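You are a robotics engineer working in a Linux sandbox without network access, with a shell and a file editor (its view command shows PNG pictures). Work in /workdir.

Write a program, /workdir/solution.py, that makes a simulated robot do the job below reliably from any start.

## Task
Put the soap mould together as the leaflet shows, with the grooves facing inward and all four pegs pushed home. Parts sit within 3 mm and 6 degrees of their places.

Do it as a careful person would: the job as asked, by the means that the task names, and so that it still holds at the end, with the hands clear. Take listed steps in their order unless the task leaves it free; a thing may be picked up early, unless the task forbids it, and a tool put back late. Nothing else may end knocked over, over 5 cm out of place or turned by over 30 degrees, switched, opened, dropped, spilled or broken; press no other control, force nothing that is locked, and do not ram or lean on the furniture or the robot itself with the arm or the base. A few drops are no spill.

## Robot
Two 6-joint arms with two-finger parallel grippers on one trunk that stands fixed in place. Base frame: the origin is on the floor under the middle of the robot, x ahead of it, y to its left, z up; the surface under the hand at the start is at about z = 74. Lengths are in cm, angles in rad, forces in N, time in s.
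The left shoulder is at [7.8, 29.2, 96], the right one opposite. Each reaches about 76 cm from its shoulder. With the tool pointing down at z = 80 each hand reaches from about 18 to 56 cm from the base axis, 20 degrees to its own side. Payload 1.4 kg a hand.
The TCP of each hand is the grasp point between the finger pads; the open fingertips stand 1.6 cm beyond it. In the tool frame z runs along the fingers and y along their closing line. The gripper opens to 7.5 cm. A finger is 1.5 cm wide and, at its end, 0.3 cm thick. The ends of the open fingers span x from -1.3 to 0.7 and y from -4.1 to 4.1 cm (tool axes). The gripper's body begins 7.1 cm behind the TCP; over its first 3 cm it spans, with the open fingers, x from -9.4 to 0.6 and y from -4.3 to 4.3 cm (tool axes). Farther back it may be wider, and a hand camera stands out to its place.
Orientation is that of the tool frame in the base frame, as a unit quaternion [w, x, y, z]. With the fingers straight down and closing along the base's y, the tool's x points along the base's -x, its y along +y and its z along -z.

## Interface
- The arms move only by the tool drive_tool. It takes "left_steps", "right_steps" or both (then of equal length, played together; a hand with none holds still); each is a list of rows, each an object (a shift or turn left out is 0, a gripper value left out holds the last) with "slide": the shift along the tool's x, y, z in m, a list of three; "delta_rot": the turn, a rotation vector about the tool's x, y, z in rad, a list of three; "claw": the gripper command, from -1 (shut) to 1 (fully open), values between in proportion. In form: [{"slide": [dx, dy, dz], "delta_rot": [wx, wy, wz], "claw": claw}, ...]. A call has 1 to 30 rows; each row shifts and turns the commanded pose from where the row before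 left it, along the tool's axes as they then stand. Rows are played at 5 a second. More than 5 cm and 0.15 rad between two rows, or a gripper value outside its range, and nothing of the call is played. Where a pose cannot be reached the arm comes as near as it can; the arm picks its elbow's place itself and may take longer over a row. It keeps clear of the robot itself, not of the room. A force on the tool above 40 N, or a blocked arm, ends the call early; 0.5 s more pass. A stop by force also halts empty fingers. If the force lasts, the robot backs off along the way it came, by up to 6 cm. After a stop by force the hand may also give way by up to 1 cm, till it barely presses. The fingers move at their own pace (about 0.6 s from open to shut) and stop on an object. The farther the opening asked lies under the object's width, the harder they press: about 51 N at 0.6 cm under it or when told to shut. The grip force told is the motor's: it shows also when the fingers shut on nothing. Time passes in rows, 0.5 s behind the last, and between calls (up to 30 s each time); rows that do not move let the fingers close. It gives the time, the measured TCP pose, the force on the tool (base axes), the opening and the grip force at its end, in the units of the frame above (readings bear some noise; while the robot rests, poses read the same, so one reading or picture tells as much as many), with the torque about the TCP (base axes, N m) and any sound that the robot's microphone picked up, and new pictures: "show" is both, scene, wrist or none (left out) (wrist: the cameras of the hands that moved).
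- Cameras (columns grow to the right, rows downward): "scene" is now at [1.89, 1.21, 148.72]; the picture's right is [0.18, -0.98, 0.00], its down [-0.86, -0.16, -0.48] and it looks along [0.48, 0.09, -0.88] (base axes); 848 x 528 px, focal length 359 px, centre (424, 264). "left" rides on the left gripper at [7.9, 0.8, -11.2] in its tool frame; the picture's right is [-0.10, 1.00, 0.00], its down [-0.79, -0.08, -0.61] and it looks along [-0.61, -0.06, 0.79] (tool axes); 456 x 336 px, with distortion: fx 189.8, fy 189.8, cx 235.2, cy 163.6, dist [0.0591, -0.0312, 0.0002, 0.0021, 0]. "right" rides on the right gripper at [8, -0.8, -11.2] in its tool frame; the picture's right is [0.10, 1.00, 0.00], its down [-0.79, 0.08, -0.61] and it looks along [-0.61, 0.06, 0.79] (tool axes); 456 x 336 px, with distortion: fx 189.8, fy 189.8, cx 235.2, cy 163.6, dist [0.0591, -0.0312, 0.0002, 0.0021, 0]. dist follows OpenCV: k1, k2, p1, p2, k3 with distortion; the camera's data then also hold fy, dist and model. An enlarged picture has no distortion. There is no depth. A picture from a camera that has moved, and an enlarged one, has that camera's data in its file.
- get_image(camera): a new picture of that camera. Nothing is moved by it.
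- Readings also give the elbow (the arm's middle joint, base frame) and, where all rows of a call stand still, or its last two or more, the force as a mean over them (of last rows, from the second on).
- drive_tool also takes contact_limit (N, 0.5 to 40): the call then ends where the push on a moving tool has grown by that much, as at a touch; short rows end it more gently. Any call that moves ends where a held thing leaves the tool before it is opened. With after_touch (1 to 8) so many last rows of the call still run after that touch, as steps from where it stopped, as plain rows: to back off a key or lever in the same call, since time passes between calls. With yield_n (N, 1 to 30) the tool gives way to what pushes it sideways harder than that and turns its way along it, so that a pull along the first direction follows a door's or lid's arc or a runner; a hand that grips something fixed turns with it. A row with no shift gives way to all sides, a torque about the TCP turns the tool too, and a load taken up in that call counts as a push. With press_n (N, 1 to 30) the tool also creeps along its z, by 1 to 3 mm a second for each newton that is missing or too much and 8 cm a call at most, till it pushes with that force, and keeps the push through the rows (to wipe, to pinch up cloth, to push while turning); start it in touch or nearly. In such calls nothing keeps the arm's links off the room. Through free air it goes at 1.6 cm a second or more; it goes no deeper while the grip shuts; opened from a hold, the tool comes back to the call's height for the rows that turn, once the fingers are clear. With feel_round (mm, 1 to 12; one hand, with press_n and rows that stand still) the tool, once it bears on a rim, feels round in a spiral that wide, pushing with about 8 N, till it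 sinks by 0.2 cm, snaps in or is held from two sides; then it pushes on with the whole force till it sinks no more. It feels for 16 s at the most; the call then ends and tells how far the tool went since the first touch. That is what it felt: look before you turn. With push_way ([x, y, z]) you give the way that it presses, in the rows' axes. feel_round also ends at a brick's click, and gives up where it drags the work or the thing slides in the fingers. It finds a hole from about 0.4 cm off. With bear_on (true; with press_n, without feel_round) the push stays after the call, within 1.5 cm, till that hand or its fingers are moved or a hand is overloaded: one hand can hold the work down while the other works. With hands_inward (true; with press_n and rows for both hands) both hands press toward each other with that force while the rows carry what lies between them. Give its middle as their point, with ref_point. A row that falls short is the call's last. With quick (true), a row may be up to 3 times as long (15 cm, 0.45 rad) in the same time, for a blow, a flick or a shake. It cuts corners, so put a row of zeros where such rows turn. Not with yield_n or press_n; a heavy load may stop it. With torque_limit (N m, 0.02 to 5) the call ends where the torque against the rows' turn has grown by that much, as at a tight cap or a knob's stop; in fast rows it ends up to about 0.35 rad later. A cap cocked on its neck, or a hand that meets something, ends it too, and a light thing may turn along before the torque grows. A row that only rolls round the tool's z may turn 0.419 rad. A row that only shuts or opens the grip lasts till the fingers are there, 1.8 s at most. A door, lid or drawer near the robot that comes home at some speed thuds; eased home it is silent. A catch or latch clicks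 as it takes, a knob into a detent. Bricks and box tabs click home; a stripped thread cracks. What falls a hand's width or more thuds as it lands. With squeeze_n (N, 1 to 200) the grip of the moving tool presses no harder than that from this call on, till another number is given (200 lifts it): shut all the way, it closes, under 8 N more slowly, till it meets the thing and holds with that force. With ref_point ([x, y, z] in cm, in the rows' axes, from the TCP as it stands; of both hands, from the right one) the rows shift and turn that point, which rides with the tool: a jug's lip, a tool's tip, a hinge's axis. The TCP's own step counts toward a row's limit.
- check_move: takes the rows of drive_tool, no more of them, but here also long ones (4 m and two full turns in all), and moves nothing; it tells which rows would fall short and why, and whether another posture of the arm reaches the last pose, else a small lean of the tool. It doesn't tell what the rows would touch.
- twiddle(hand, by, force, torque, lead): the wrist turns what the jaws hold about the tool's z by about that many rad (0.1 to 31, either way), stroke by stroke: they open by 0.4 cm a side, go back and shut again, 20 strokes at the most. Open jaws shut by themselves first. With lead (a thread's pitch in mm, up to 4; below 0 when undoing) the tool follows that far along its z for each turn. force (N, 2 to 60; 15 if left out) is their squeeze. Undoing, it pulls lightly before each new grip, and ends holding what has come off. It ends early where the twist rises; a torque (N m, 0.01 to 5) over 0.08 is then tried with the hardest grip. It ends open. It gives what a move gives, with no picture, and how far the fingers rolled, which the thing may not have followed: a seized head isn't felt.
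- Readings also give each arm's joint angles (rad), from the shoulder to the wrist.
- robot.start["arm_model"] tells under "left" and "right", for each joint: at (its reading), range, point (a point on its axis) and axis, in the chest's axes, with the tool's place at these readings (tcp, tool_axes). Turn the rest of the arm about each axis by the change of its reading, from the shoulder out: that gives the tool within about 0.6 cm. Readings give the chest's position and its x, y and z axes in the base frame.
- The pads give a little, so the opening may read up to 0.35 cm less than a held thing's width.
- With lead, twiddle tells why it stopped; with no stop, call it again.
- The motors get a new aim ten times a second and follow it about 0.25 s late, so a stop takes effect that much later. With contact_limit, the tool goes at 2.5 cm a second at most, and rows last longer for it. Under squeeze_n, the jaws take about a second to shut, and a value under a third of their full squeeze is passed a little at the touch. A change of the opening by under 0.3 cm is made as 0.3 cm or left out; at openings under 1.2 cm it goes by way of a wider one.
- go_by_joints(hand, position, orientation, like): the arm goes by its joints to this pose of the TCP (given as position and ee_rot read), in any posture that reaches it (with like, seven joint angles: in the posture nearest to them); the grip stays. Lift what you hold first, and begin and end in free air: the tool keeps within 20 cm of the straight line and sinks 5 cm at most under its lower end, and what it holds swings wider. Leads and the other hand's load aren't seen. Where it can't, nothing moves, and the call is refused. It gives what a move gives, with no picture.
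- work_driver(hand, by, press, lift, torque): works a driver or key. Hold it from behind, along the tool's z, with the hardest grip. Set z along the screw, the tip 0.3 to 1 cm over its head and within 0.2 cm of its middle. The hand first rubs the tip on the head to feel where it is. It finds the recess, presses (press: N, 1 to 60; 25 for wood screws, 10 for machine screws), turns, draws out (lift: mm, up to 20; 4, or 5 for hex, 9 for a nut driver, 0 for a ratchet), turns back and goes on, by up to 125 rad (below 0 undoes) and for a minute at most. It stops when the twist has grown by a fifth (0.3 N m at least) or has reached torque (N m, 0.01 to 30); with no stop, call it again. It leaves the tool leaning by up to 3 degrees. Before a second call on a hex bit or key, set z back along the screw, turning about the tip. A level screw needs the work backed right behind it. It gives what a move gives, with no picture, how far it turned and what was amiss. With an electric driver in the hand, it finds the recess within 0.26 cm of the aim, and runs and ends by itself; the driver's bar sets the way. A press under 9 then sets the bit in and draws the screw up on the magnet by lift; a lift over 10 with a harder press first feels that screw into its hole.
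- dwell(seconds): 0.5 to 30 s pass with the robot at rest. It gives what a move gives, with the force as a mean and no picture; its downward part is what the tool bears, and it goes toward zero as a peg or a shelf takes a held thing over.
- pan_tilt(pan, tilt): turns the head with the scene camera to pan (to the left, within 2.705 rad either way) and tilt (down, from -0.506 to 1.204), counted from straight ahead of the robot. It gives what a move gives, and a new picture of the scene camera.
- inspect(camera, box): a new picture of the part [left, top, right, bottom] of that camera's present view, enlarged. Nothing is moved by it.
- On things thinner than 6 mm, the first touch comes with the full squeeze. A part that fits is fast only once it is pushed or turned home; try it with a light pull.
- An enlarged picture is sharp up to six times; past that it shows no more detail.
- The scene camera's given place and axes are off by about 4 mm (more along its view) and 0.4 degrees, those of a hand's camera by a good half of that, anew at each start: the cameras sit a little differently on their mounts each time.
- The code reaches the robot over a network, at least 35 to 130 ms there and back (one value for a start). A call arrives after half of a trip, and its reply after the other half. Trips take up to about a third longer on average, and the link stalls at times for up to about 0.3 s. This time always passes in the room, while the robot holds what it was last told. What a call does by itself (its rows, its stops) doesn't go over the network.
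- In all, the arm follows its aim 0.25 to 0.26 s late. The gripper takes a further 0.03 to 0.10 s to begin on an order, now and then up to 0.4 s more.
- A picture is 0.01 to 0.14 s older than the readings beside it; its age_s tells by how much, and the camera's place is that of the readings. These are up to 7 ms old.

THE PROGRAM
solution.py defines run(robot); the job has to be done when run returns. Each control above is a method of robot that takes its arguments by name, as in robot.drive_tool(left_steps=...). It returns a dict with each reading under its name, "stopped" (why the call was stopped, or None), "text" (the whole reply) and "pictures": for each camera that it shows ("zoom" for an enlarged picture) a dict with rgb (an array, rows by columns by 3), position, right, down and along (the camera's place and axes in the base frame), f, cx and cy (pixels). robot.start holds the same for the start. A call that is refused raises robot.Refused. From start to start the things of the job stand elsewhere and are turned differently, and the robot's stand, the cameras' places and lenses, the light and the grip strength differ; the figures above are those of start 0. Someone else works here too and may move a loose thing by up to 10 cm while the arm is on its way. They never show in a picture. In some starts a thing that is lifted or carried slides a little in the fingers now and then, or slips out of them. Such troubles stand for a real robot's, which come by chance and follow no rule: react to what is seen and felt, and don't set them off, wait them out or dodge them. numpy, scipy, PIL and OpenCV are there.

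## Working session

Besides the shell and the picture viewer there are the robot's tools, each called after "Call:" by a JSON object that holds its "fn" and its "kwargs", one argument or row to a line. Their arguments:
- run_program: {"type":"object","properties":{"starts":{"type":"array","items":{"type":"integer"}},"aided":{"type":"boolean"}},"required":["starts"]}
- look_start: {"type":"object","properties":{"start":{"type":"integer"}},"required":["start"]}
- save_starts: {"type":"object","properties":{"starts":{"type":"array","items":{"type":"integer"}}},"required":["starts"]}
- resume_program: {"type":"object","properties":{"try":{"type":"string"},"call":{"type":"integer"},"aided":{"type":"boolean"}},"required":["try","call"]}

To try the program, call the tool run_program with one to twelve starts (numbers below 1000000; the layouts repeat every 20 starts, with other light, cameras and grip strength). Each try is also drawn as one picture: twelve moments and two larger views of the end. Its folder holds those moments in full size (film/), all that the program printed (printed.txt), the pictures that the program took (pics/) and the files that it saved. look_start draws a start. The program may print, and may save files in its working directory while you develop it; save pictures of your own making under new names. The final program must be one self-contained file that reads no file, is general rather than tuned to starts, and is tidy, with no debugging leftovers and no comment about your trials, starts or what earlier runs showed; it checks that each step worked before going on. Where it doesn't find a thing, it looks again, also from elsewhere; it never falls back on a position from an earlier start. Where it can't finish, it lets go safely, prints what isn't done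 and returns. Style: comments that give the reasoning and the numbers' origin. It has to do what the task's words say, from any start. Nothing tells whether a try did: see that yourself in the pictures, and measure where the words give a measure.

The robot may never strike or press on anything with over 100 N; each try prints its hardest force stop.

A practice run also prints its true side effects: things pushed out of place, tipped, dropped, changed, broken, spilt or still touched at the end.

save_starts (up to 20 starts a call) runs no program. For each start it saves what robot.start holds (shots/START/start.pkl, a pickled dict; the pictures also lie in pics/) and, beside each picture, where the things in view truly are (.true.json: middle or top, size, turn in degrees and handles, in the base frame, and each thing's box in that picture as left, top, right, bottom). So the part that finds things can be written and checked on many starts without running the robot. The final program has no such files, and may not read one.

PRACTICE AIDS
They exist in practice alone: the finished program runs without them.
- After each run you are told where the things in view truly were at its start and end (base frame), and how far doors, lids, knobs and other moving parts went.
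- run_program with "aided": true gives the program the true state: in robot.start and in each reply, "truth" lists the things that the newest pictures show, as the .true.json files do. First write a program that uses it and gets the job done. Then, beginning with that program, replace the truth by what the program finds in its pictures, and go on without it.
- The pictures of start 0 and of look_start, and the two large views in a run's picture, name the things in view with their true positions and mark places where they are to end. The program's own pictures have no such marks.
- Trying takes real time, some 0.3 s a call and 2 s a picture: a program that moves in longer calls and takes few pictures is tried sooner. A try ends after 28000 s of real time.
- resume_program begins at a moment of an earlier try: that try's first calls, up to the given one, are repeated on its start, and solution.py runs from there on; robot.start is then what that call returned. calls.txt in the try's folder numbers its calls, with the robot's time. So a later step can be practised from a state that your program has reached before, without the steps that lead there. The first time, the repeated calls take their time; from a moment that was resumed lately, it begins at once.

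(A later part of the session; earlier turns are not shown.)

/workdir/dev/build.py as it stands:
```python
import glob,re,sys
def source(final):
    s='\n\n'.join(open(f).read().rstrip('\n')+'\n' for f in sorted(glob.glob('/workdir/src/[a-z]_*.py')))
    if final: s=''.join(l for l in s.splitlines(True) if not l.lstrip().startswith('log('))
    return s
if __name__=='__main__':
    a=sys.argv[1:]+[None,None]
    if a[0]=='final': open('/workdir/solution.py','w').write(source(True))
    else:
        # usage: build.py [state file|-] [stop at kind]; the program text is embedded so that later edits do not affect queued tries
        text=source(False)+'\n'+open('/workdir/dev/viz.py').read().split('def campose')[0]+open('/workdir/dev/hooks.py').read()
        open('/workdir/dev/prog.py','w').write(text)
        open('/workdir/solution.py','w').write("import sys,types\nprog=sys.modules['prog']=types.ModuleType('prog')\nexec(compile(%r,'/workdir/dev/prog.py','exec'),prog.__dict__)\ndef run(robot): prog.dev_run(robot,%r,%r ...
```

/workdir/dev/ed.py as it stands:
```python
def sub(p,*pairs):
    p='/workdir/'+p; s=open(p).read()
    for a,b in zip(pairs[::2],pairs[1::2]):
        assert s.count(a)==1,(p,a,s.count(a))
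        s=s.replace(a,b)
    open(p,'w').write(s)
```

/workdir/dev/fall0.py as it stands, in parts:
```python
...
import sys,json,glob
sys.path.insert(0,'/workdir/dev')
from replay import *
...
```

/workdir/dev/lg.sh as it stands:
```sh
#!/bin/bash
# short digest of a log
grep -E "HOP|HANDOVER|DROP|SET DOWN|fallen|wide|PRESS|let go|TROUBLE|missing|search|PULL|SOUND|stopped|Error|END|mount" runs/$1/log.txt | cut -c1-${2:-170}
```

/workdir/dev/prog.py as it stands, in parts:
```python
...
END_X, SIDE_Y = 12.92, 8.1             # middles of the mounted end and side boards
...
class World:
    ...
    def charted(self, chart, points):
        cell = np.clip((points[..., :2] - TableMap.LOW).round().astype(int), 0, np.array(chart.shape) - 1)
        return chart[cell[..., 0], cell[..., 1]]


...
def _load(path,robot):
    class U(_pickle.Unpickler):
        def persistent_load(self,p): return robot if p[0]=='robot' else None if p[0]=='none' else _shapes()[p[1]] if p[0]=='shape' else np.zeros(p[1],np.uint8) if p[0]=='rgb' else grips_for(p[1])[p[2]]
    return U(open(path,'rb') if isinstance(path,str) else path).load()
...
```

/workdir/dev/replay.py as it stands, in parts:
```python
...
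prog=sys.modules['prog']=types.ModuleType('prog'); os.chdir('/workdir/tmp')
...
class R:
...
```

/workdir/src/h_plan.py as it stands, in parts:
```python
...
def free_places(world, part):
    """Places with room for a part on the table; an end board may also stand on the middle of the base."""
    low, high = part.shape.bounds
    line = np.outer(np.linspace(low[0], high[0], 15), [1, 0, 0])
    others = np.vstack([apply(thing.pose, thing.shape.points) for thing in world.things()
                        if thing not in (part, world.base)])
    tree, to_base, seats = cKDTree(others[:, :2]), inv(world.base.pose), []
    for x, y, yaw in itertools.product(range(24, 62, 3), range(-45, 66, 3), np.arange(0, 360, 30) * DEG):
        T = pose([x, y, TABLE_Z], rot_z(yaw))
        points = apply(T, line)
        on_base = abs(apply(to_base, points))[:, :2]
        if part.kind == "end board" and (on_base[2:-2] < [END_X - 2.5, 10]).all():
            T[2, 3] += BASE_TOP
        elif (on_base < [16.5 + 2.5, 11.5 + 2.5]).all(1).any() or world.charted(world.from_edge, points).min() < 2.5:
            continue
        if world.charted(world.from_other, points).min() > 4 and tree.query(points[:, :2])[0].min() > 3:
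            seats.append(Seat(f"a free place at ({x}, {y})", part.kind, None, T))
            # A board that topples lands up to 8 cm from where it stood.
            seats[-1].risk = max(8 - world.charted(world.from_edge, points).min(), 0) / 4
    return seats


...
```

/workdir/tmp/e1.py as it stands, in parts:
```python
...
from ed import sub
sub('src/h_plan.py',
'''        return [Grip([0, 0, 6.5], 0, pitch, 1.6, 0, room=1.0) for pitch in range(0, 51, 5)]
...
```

```bash
cd /workdir; for s in 50 51 52 53 54 55; do echo == $s; dev/lg.sh 023_start$s 135 | grep -vE "mount|let go" | sed -n '/DROP/,$p' | head -9; done; grep -B6 "holds the" runs/023_start53/log.txt | cut -c1-170
```

```text
== 50
 325 DROP side board 2
 327 TROUBLE the side board 2 is no longer in the left hand 
 340 search side board 2 0.58 False [43.03 33.35 74.00] -179.11 0.00
 345 HOP side board 2 left at -2, heading 0, pitch -10 -> side board at (0, 8) 7.74 1
 404 HOP side board 1 left at 0, heading 0, pitch 20 -> side board at (0, -8) 4.39 1
 456 END 280
== 51
 384 DROP side board 1
 386 TROUBLE the side board 1 is no longer in the left hand 
 396 search side board 1 0.55 False [50.16 54.33 74.00] -177.69 0.00
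 401 HOP side board 1 left at 0, heading 0, pitch 20 -> side board at (0, -8) 6.27 1
 451 HOP side board 2 left at 0, heading 180, pitch 15 -> side board at (0, 8) 4.04 1
 499 END 339
== 52
 307 DROP side board 2
 309 TROUBLE the side board 2 is no longer in the left hand 
 322 fallen 115/0.65/73.8 108/0.65/78.8 107/0.65/78.8 122/0.65/73.9 94/0.45/78.9
 322 search side board 2 0.65 True [47.70 29.25 74.04] -1.90 0.35
 328 HOP side board 2 left at 0, heading 180, pitch 5 -> side board at (0, -8) 4.04 1
 383 END 246
== 53
 144 DROP end board 1
 146 TROUBLE the end board 1 is no longer in the left hand 
 154 TROUBLE something holds the left hand back 
 163 search end board 1 0.55 False [36.79 -1.68 74.00] -10.51 0.00
 165 HOP end board 1 left at 0, heading 180, pitch 10 -> a free place at (42, 24) 8.00 2
 216 HOP end board 1 left at 0, heading 0, pitch 10 -> end board at (13, 0) 4.00 1
 266 HOP end board 2 right at 0, heading 180, pitch 30 -> end board at (-13, 0) 4.70 1
 317 END 200
== 54
 246 DROP end board 1
 249    SOUND heard thud
 249 TROUBLE the end board 1 is no longer in the left hand 
 271 fallen -33/0.02/76.2 -29/0.02/74.5 -31/0.13/76.7 -0/0.10/74.0 -57/0.05/78.2 -0/0.01/76.2 -57/0.06/78.2 -0/0.04/74.9 -26/0.12/81.1 
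 271 search end board 1 0.08 False [30.67 23.98 80.15] -90.15 29.54
 274 HOP end board 2 right at -5, heading 90, pitch 30 -> a free place at (45, -36) 15.05 2
 337 HOP end board 2 right at 0, heading 180, pitch 15 -> end board at (-13, 0) 4.09 1
 427 fallen -0/0.00/76.3 -0/0.00/74.5 -10/0.08/77.2 -6/0.10/74.8 -5/0.12/78.6 -0/0.02/75.0 -3/0.14/81.3 -0/0.19/77.7 -1/0.17/83.0 0/0.2
 427 search end board 1 0.12 False [30.67 23.98 80.15] -90.15 29.54
== 55
 269 DROP side board 2
 271 TROUBLE the side board 2 is no longer in the left hand 
 281 search side board 2 0.56 False [43.35 44.28 74.00] 179.70 0.00
 286 HOP side board 2 left at 0, heading 0, pitch 5 -> side board at (0, -8) 4.04 1
 340 END 217
 146    move l 2 open 4.0 gap 3.94 by [-0.01 0.26 0.14] lag [-0.02 -0.11 -0.16 |-2.7  0.4 -0.1] F [0, -2, 0] 
 146    move l 2 open 0.0 gap 0.00 by [0.02 0.11 0.16] lag [ 0.11 -0.09 -0.02 |-2.6  0.1 -0.0] F [0, 2, 0] 
 146 TROUBLE the end board 1 is no longer in the left hand 
 146 STATE 74 open ['end board at (-13, 0)'] 2
 147    move l 2 open 2.0 gap 2.00 by [-0.11 0.09 0.02] lag [ 0.12 -0.09 -0.02 |-2.6  0.1 -0.0] F [0, 0, 1] 
 154    move l 37 gap 2.00 by [-23.91 59.43 15.62] lag [ 0.14  0.56 -2.41 |-2.5 -0.2  0.1] F [0, -2, 0] 
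 154 TROUBLE something holds the left hand back 
```

```bash
cd /workdir; python - <<'E'
import sys; sys.path.insert(0,'/workdir/dev')
from ed import sub
sub('src/h_plan.py','''[END_X - 2.5, 10]).all()''','''[END_X - 2.5, 8]).all()''',
'''            # A board that topples lands up to 8 cm from where it stood.
            seats[-1].risk = max(8 - world.charted(world.from_edge, points).min(), 0) / 4
''','''            # A board that topples may slide on for some 10 cm.
            seats[-1].risk = max(10 - world.charted(world.from_edge, points).min(), 0) / 3
''')
E
cat > tmp/t.py <<'E'
import sys; sys.path.insert(0,'/workdir/dev')
from fall0 import *
for run in ('023_start54','023_start50','023_start51'):
    r=R(); job=prog._load(sorted(glob.glob(f'/workdir/runs/{run}/state_*.pkl'),key=lambda f:int(f.split('_')[-1][:-4]))[3],r); w=job.world
    print([float(w.charted(w.from_edge,np.array([30.,y,74]))) for y in (-40,-20,0,20,40,60)],[float(w.charted(w.from_edge,np.array([45.,y,74]))) for y in (-50,-40,70,80)])
E
python tmp/t.py; cat > dev/drops.json <<'E'
{"56":{"stop":"peg","drops":[["side board",1,1.5,55,[0,0]]]},
 "57":{"stop":"peg","drops":[["side board",1,1.5,-55,[0,0]]]},
 "58":{"stop":"peg","drops":[["side board",2,1.5,55,[0,0]]]},
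 "59":{"stop":"side board","drops":[["end board",1,1.5,55,[0,0]]]},
 "44":{"stop":"side board","drops":[["end board",1,1.5,-55,[0,0]]]},
 "48":{"stop":"peg","drops":[["side board",2,1.5,-55,[0,0]]]}}
E
python dev/build.py
```

```text
[5.0, 7.0, 7.0, 7.0, 7.0, 7.0] [0.0, 6.0, 15.0, 5.0]
[6.0, 6.0, 6.0, 6.0, 6.0, 6.0] [4.0, 13.787599563598633, 7.990699768066406, 0.0]
[0.0, 1.0, 1.0, 1.0, 1.0, 1.0] [0.0, 0.0, 16.0, 12.0]
```

Call:
{"fn": "run_program", "kwargs": {
  "starts": [56,57,58,59,44,48]
}}

```text
start 56: the program ran to its end; ended at 221 s after 226 calls; force stops 0; side effects: none; picture: runs/024_start56/film.png
truly, at the start (base frame, cm): soap mould base middle [41.8, 23.8, 74.9], turned -90.0 degrees; mould end board middle [39.5, 4.5, 77.6], turned -92.0 degrees; mould side board middle [39.0, 45.6, 76.5], turned -1.0 degrees; long divider middle [47.5, 56.9, 77.1], turned -9.0 degrees; top batten middle [58.0, 26.9, 74.6], turned -94.0 degrees; mould end board middle [38.6, -0.2, 77.6], turned -95.0 degrees; mould side board middle [40.7, 49.9, 76.5], turned -4.0 degrees; long divider middle [48.1, 61.0, 77.1], turned -9.0 degrees; top batten middle [49.3, 71.9, 74.6], turned -170.0 degrees; short divider middle [31.1, -6.4, 77.1], turned -86.0 degrees; mould peg middle [49.8, -7.0, 78.2], turned -79.0 degrees; short divider middle [31.3, -10.1, 77.1], turned -86.0 degrees; mould peg middle [50.5, -10.6, 78.2], turned -79.0 degrees; short divider middle [31.6, -13.8, 77.1], turned -86.0 degrees; mould peg middle [51.3, -14.2, 78.2], turned -79.0 degrees; short divider middle [31.8, -17.5, 77.1], turned -86.0 degrees
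truly, at the end (base frame, cm): soap mould base middle [41.8, 23.8, 74.9], turned -90.0 degrees; mould end board middle [41.8, 36.7, 78.8], turned 90.0 degrees; mould side board middle [39.0, 45.2, 76.5], turned -3.0 degrees; long divider middle [47.5, 56.9, 77.1], turned -9.0 degrees; top batten middle [58.0, 26.9, 74.6], turned -94.0 degrees; mould end board middle [41.9, 10.9, 78.8], turned -90.0 degrees; mould side board middle [40.8, 46.9, 76.5], turned -3.0 degrees; long divider middle [48.1, 61.0, 77.1], turned -9.0 degrees; top batten middle [49.3, 71.9, 74.6], turned -170.0 degrees; short divider middle [31.1, -6.4, 77.1], turned -86.0 degrees; mould peg middle [49.8, -7.0, 78.2], turned -79.0 degrees; short divider middle [31.3, -10.1, 77.1], turned -86.0 degrees; mould peg middle [50.5, -10.6, 78.2], turned -79.0 degrees; short divider middle [31.6, -13.8, 77.1], turned -86.0 degrees; mould peg middle [51.3, -14.2, 78.2], turned -79.0 degrees; short divider middle [31.8, -17.5, 77.1], turned -86.0 degrees
Trouble: the side board 1 is no longer in the left hand
Trouble: no side board can be brought to its place
Trouble: no side board can be brought to its place
Trouble: no side board can be brought to its place
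Trouble: no side board can be brought to its place
Trouble: no side board can be brought to its place
Not done: side board at (0, -8), side board at (0, 8), peg at (-13, -9), peg at (-13, 9), peg at (13, -9), peg at (13, 9), long divider at (0, -3), long divider at (0, 3), short divider at (-7, 0), short divider at (-2, 0), short divider at (2, 0), short divider at (7, 0), batten at (0, -5), batten at (0, 5)

start 57: the program ran to its end; ended at 295 s after 288 calls; force stops 0; side effects: none; picture: runs/024_start57/film.png
truly, at the start (base frame, cm): soap mould base middle [45.9, 12.2, 74.9], turned -90.0 degrees; mould end board middle [39.9, -17.0, 77.6], turned -90.0 degrees; mould side board middle [50.3, 32.6, 76.5], turned 3.0 degrees; long divider middle [51.7, 43.2, 77.1], turned 18.0 degrees; top batten middle [61.4, 4.2, 74.6], turned -94.0 degrees; mould end board middle [43.2, -43.1, 77.6], turned -75.0 degrees; mould side board middle [45.5, 36.5, 76.5], turned 0.0 degrees; long divider middle [50.4, 47.2, 77.1], turned 18.0 degrees; top batten middle [46.2, 62.8, 74.6], turned 142.0 degrees; short divider middle [40.0, -21.6, 77.1], turned -90.0 degrees; mould peg middle [63.8, -18.8, 78.2], turned -75.0 degrees; short divider middle [40.0, -25.3, 77.1], turned -90.0 degrees; mould peg middle [64.7, -22.4, 78.2], turned -75.0 degrees; short divider middle [40.0, -29.0, 77.1], turned -90.0 degrees; mould peg middle [65.7, -26.0, 78.2], turned -75.0 degrees; short divider middle [40.0, -32.7, 77.1], turned -90.0 degrees
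truly, at the end (base frame, cm): soap mould base middle [39.2, 11.8, 74.9], turned -89.0 degrees; mould end board middle [39.0, 24.7, 78.8], turned 91.0 degrees; mould side board middle [47.3, 11.9, 78.3], turned -89.0 degrees; long divider middle [51.5, 43.7, 77.1], turned 15.0 degrees; top batten middle [56.8, 4.2, 74.6], turned -78.0 degrees; mould end board middle [39.4, -1.1, 78.8], turned -89.0 degrees; mould side board middle [31.1, 11.7, 78.3], turned 91.0 degrees; long divider middle [50.4, 47.4, 77.1], turned 16.0 degrees; top batten middle [46.2, 62.8, 74.6], turned 142.0 degrees; short divider middle [40.0, -21.6, 77.1], turned -90.0 degrees; mould peg middle [63.8, -18.8, 78.2], turned -75.0 degrees; short divider middle [40.0, -25.3, 77.1], turned -90.0 degrees; mould peg middle [64.7, -22.4, 78.2], turned -75.0 degrees; short divider middle [40.0, -29.0, 77.1], turned -90.0 degrees; mould peg middle [65.7, -26.0, 78.2], turned -75.0 degrees; short divider middle [40.0, -32.7, 77.1], turned -90.0 degrees
Trouble: the side board 1 is no longer in the left hand
stopped on purpose

start 58: the program ran to its end; ended at 380 s after 357 calls; force stops 0; side effects: none; picture: runs/024_start58/film.png
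truly, at the start (base frame, cm): soap mould base middle [43.5, 4.8, 74.9], turned -110.0 degrees; mould end board middle [74.1, -32.9, 77.6], turned -36.0 degrees; mould side board middle [42.7, 28.9, 76.5], turned 0.0 degrees; long divider middle [41.5, 34.2, 77.1], turned 9.0 degrees; top batten middle [63.7, 0.0, 74.6], turned 94.0 degrees; mould end board middle [39.6, -18.9, 77.6], turned -82.0 degrees; mould side board middle [46.7, 55.5, 76.5], turned -173.0 degrees; long divider middle [40.9, 38.3, 77.1], turned 9.0 degrees; top batten middle [49.0, 48.4, 74.6], turned 7.0 degrees; short divider middle [39.9, -29.3, 77.1], turned -104.0 degrees; mould peg middle [55.4, -29.3, 78.2], turned -66.0 degrees; short divider middle [39.0, -32.9, 77.1], turned -104.0 degrees; mould peg middle [57.0, -32.6, 78.2], turned -66.0 degrees; short divider middle [38.2, -36.5, 77.1], turned -104.0 degrees; mould peg middle [58.5, -36.0, 78.2], turned -66.0 degrees; short divider middle [37.3, -40.1, 77.1], turned -104.0 degrees
truly, at the end (base frame, cm): soap mould base middle [42.6, 5.1, 74.9], turned -110.0 degrees; mould end board middle [38.2, -7.0, 78.8], turned -110.0 degrees; mould side board middle [35.0, 7.9, 78.3], turned 70.0 degrees; long divider middle [41.5, 34.2, 77.1], turned 9.0 degrees; top batten middle [57.0, -0.1, 74.6], turned 71.0 degrees; mould end board middle [47.0, 17.2, 78.8], turned 70.0 degrees; mould side board middle [54.4, -22.5, 74.7], turned 150.0 degrees; long divider middle [40.9, 38.3, 77.1], turned 9.0 degrees; top batten middle [49.0, 48.4, 74.6], turned 7.0 degrees; short divider middle [39.9, -29.3, 77.1], turned -104.0 degrees; mould peg middle [55.4, -29.3, 78.2], turned -66.0 degrees; short divider middle [39.0, -32.9, 77.1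], turned -104.0 degrees; mould peg middle [57.0, -32.6, 78.2], turned -66.0 degrees; short divider middle [38.2, -36.5, 77.1], turned -104.0 degrees; mould peg middle [58.5, -36.0, 78.2], turned -66.0 degrees; short divider middle [37.3, -40.1, 77.1], turned -104.0 degrees
Trouble: the side board 1 is no longer in the right hand
Trouble: no side board can be brought to its place
Trouble: no side board can be brought to its place
Trouble: no side board can be brought to its place
Trouble: no side board can be brought to its place
Trouble: no side board can be brought to its place
Not done: side board at (0, -8), peg at (-13, -9), peg at (-13, 9), peg at (13, -9), peg at (13, 9), long divider at (0, -3), long divider at (0, 3), short divider at (-7, 0), short divider at (-2, 0), short divider at (2, 0), short divider at (7, 0), batten at (0, -5), batten at (0, 5)

start 59: the program ran to its end; ended at 232 s after 234 calls; force stops 0; side effects: none; picture: runs/024_start59/film.png
truly, at the start (base frame, cm): soap mould base middle [46.8, 26.0, 74.9], turned -89.0 degrees; mould end board middle [40.7, 3.9, 77.6], turned -97.0 degrees; mould side board middle [44.6, 46.8, 76.5], turned -3.0 degrees; long divider middle [45.8, 57.4, 77.1], turned -5.0 degrees; top batten middle [63.4, 17.7, 74.6], turned -92.0 degrees; mould end board middle [43.6, -2.0, 77.6], turned -90.0 degrees; mould side board middle [55.1, 52.3, 76.5], turned -1.0 degrees; long divider middle [46.1, 61.6, 77.1], turned -5.0 degrees; top batten middle [50.9, 68.3, 74.6], turned 174.0 degrees; short divider middle [41.6, -9.7, 77.1], turned -99.0 degrees; mould peg middle [54.9, -8.7, 78.2], turned -87.0 degrees; short divider middle [41.0, -13.3, 77.1], turned -99.0 degrees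; mould peg middle [55.1, -12.4, 78.2], turned -87.0 degrees; short divider middle [40.5, -17.0, 77.1], turned -99.0 degrees; mould peg middle [55.3, -16.1, 78.2], turned -87.0 degrees; short divider middle [39.9, -20.6, 77.1], turned -99.0 degrees
truly, at the end (base frame, cm): soap mould base middle [40.1, 26.2, 74.9], turned -89.0 degrees; mould end board middle [40.1, 39.1, 78.8], turned 90.0 degrees; mould side board middle [44.6, 46.8, 76.5], turned -3.0 degrees; long divider middle [45.8, 57.4, 77.1], turned -5.0 degrees; top batten middle [54.8, 17.9, 74.6], turned -92.0 degrees; mould end board middle [40.3, 13.4, 78.8], turned -89.0 degrees; mould side board middle [55.1, 52.3, 76.5], turned -1.0 degrees; long divider middle [46.1, 61.6, 77.1], turned -5.0 degrees; top batten middle [50.9, 68.3, 74.6], turned 174.0 degrees; short divider middle [41.6, -9.7, 77.1], turned -99.0 degrees; mould peg middle [54.9, -8.7, 78.2], turned -87.0 degrees; short divider middle [41.0, -13.3, 77.1], turned -99.0 degrees; mould peg middle [55.1, -12.4, 78.2], turned -87.0 degrees; short divider middle [40.5, -17.0, 77.1], turned -99.0 degrees; mould peg middle [55.3, -16.1, 78.2], turned -87.0 degrees; short divider middle [39.9, -20.6, 77.1], turned -99.0 degrees
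Trouble: the end board 2 is no longer in the left hand
stopped on purpose

start 44: the program ran to its end; ended at 216 s after 177 calls; force stops 0; side effects: none; picture: runs/024_start44/film.png
truly, at the start (base frame, cm): soap mould base middle [35.0, 15.7, 74.9], turned 81.0 degrees; mould end board middle [36.6, -7.9, 77.6], turned -102.0 degrees; mould side board middle [40.5, 36.5, 76.5], turned 0.0 degrees; long divider middle [36.0, 45.9, 77.1], turned 0.0 degrees; top batten middle [58.1, 14.1, 74.6], turned 74.0 degrees; mould end board middle [56.5, -22.8, 77.6], turned 10.0 degrees; mould side board middle [39.5, 40.0, 76.5], turned 0.0 degrees; long divider middle [36.0, 50.1, 77.1], turned 0.0 degrees; top batten middle [45.2, 63.3, 74.6], turned -161.0 degrees; short divider middle [36.2, -18.4, 77.1], turned -86.0 degrees; mould peg middle [50.1, -17.8, 78.2], turned -95.0 degrees; short divider middle [36.4, -22.0, 77.1], turned -86.0 degrees; mould peg middle [49.8, -21.5, 78.2], turned -95.0 degrees; short divider middle [36.6, -25.7, 77.1], turned -86.0 degrees; mould peg middle [49.5, -25.2, 78.2], turned -95.0 degrees; short divider middle [36.9, -29.4, 77.1], turned -86.0 degrees
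truly, at the end (base frame, cm): soap mould base middle [35.0, 15.7, 74.9], turned 81.0 degrees; mould end board middle [36.9, 28.5, 78.8], turned 81.0 degrees; mould side board middle [40.5, 36.5, 76.5], turned 0.0 degrees; long divider middle [36.0, 45.9, 77.1], turned 0.0 degrees; top batten middle [58.1, 14.1, 74.6], turned 74.0 degrees; mould end board middle [33.1, 2.9, 78.8], turned 81.0 degrees; mould side board middle [39.5, 40.0, 76.5], turned 0.0 degrees; long divider middle [36.0, 50.1, 77.1], turned 0.0 degrees; top batten middle [45.2, 63.3, 74.6], turned -161.0 degrees; short divider middle [36.2, -18.4, 77.1], turned -86.0 degrees; mould peg middle [47.4, -18.2, 78.2], turned -75.0 degrees; short divider middle [36.4, -22.0, 77.1], turned -86.0 degrees; mould peg middle [47.7, -21.7, 78.2], turned -75.0 degrees; short divider middle [36.6, -25.7, 77.1], turned -86.0 degrees; mould peg middle [47.4, -25.2, 78.2], turned -105.0 degrees; short divider middle [36.9, -29.4, 77.1], turned -86.0 degrees
Trouble: the end board 1 is no longer in the left hand
Trouble: the end board 2 is no longer in the right hand
stopped on purpose

start 48: the program ran to its end; ended at 479 s after 416 calls; force stops 0; side effects: none; picture: runs/024_start48/film.png
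truly, at the start (base frame, cm): soap mould base middle [43.3, 9.7, 74.9], turned -92.0 degrees; mould end board middle [43.3, -11.9, 77.6], turned -90.0 degrees; mould side board middle [46.0, 32.1, 76.5], turned 4.0 degrees; long divider middle [52.8, 43.1, 77.1], turned -3.0 degrees; top batten middle [62.6, 8.8, 74.6], turned -101.0 degrees; mould end board middle [46.4, -15.9, 77.6], turned -91.0 degrees; mould side board middle [44.8, 37.7, 76.5], turned -1.0 degrees; long divider middle [53.0, 47.3, 77.1], turned -3.0 degrees; top batten middle [49.4, 53.5, 74.6], turned 175.0 degrees; short divider middle [41.8, -24.1, 77.1], turned -86.0 degrees; mould peg middle [59.8, -25.2, 78.2], turned -112.0 degrees; short divider middle [42.0, -27.8, 77.1], turned -86.0 degrees; mould peg middle [58.4, -28.7, 78.2], turned -112.0 degrees; short divider middle [42.3, -31.5, 77.1], turned -86.0 degrees; mould peg middle [57.1, -32.1, 78.2], turned -112.0 degrees; short divider middle [42.6, -35.1, 77.1], turned -86.0 degrees
truly, at the end (base frame, cm): soap mould base middle [40.0, 9.7, 74.9], turned -95.0 degrees; mould end board middle [33.5, -11.7, 78.6], turned -151.0 degrees; mould side board middle [48.8, -12.6, 77.0], turned -152.0 degrees; long divider middle [52.8, 43.2, 77.1], turned -3.0 degrees; top batten middle [54.8, 10.3, 74.6], turned -93.0 degrees; mould end board middle [56.2, 0.7, 78.9], turned 29.0 degrees; mould side board middle [40.8, 1.6, 79.3], turned 29.0 degrees; long divider middle [53.0, 47.4, 77.1], turned -3.0 degrees; top batten middle [49.4, 53.5, 74.6], turned 175.0 degrees; short divider middle [41.8, -24.1, 77.1], turned -86.0 degrees; mould peg middle [59.8, -25.2, 78.2], turned -112.0 degrees; short divider middle [42.0, -27.8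, 77.1], turned -86.0 degrees; mould peg middle [58.4, -28.7, 78.2], turned -112.0 degrees; short divider middle [42.3, -31.5, 77.1], turned -86.0 degrees; mould peg middle [57.1, -32.1, 78.2], turned -112.0 degrees; short divider middle [42.6, -35.1, 77.1], turned -86.0 degrees
Trouble: the side board 2 is no longer in the left hand
Trouble: the base is not where it was
Trouble: the base does not show
Trouble: the base does not show
Trouble: the base does not show
Trouble: the base does not show
Not done: side board at (0, -8), peg at (-13, -9), peg at (-13, 9), peg at (13, -9), peg at (13, 9), long divider at (0, -3), long divider at (0, 3), short divider at (-7, 0), short divider at (-2, 0), short divider at (2, 0), short divider at (7, 0), batten at (0, -5), batten at (0, 5)
```

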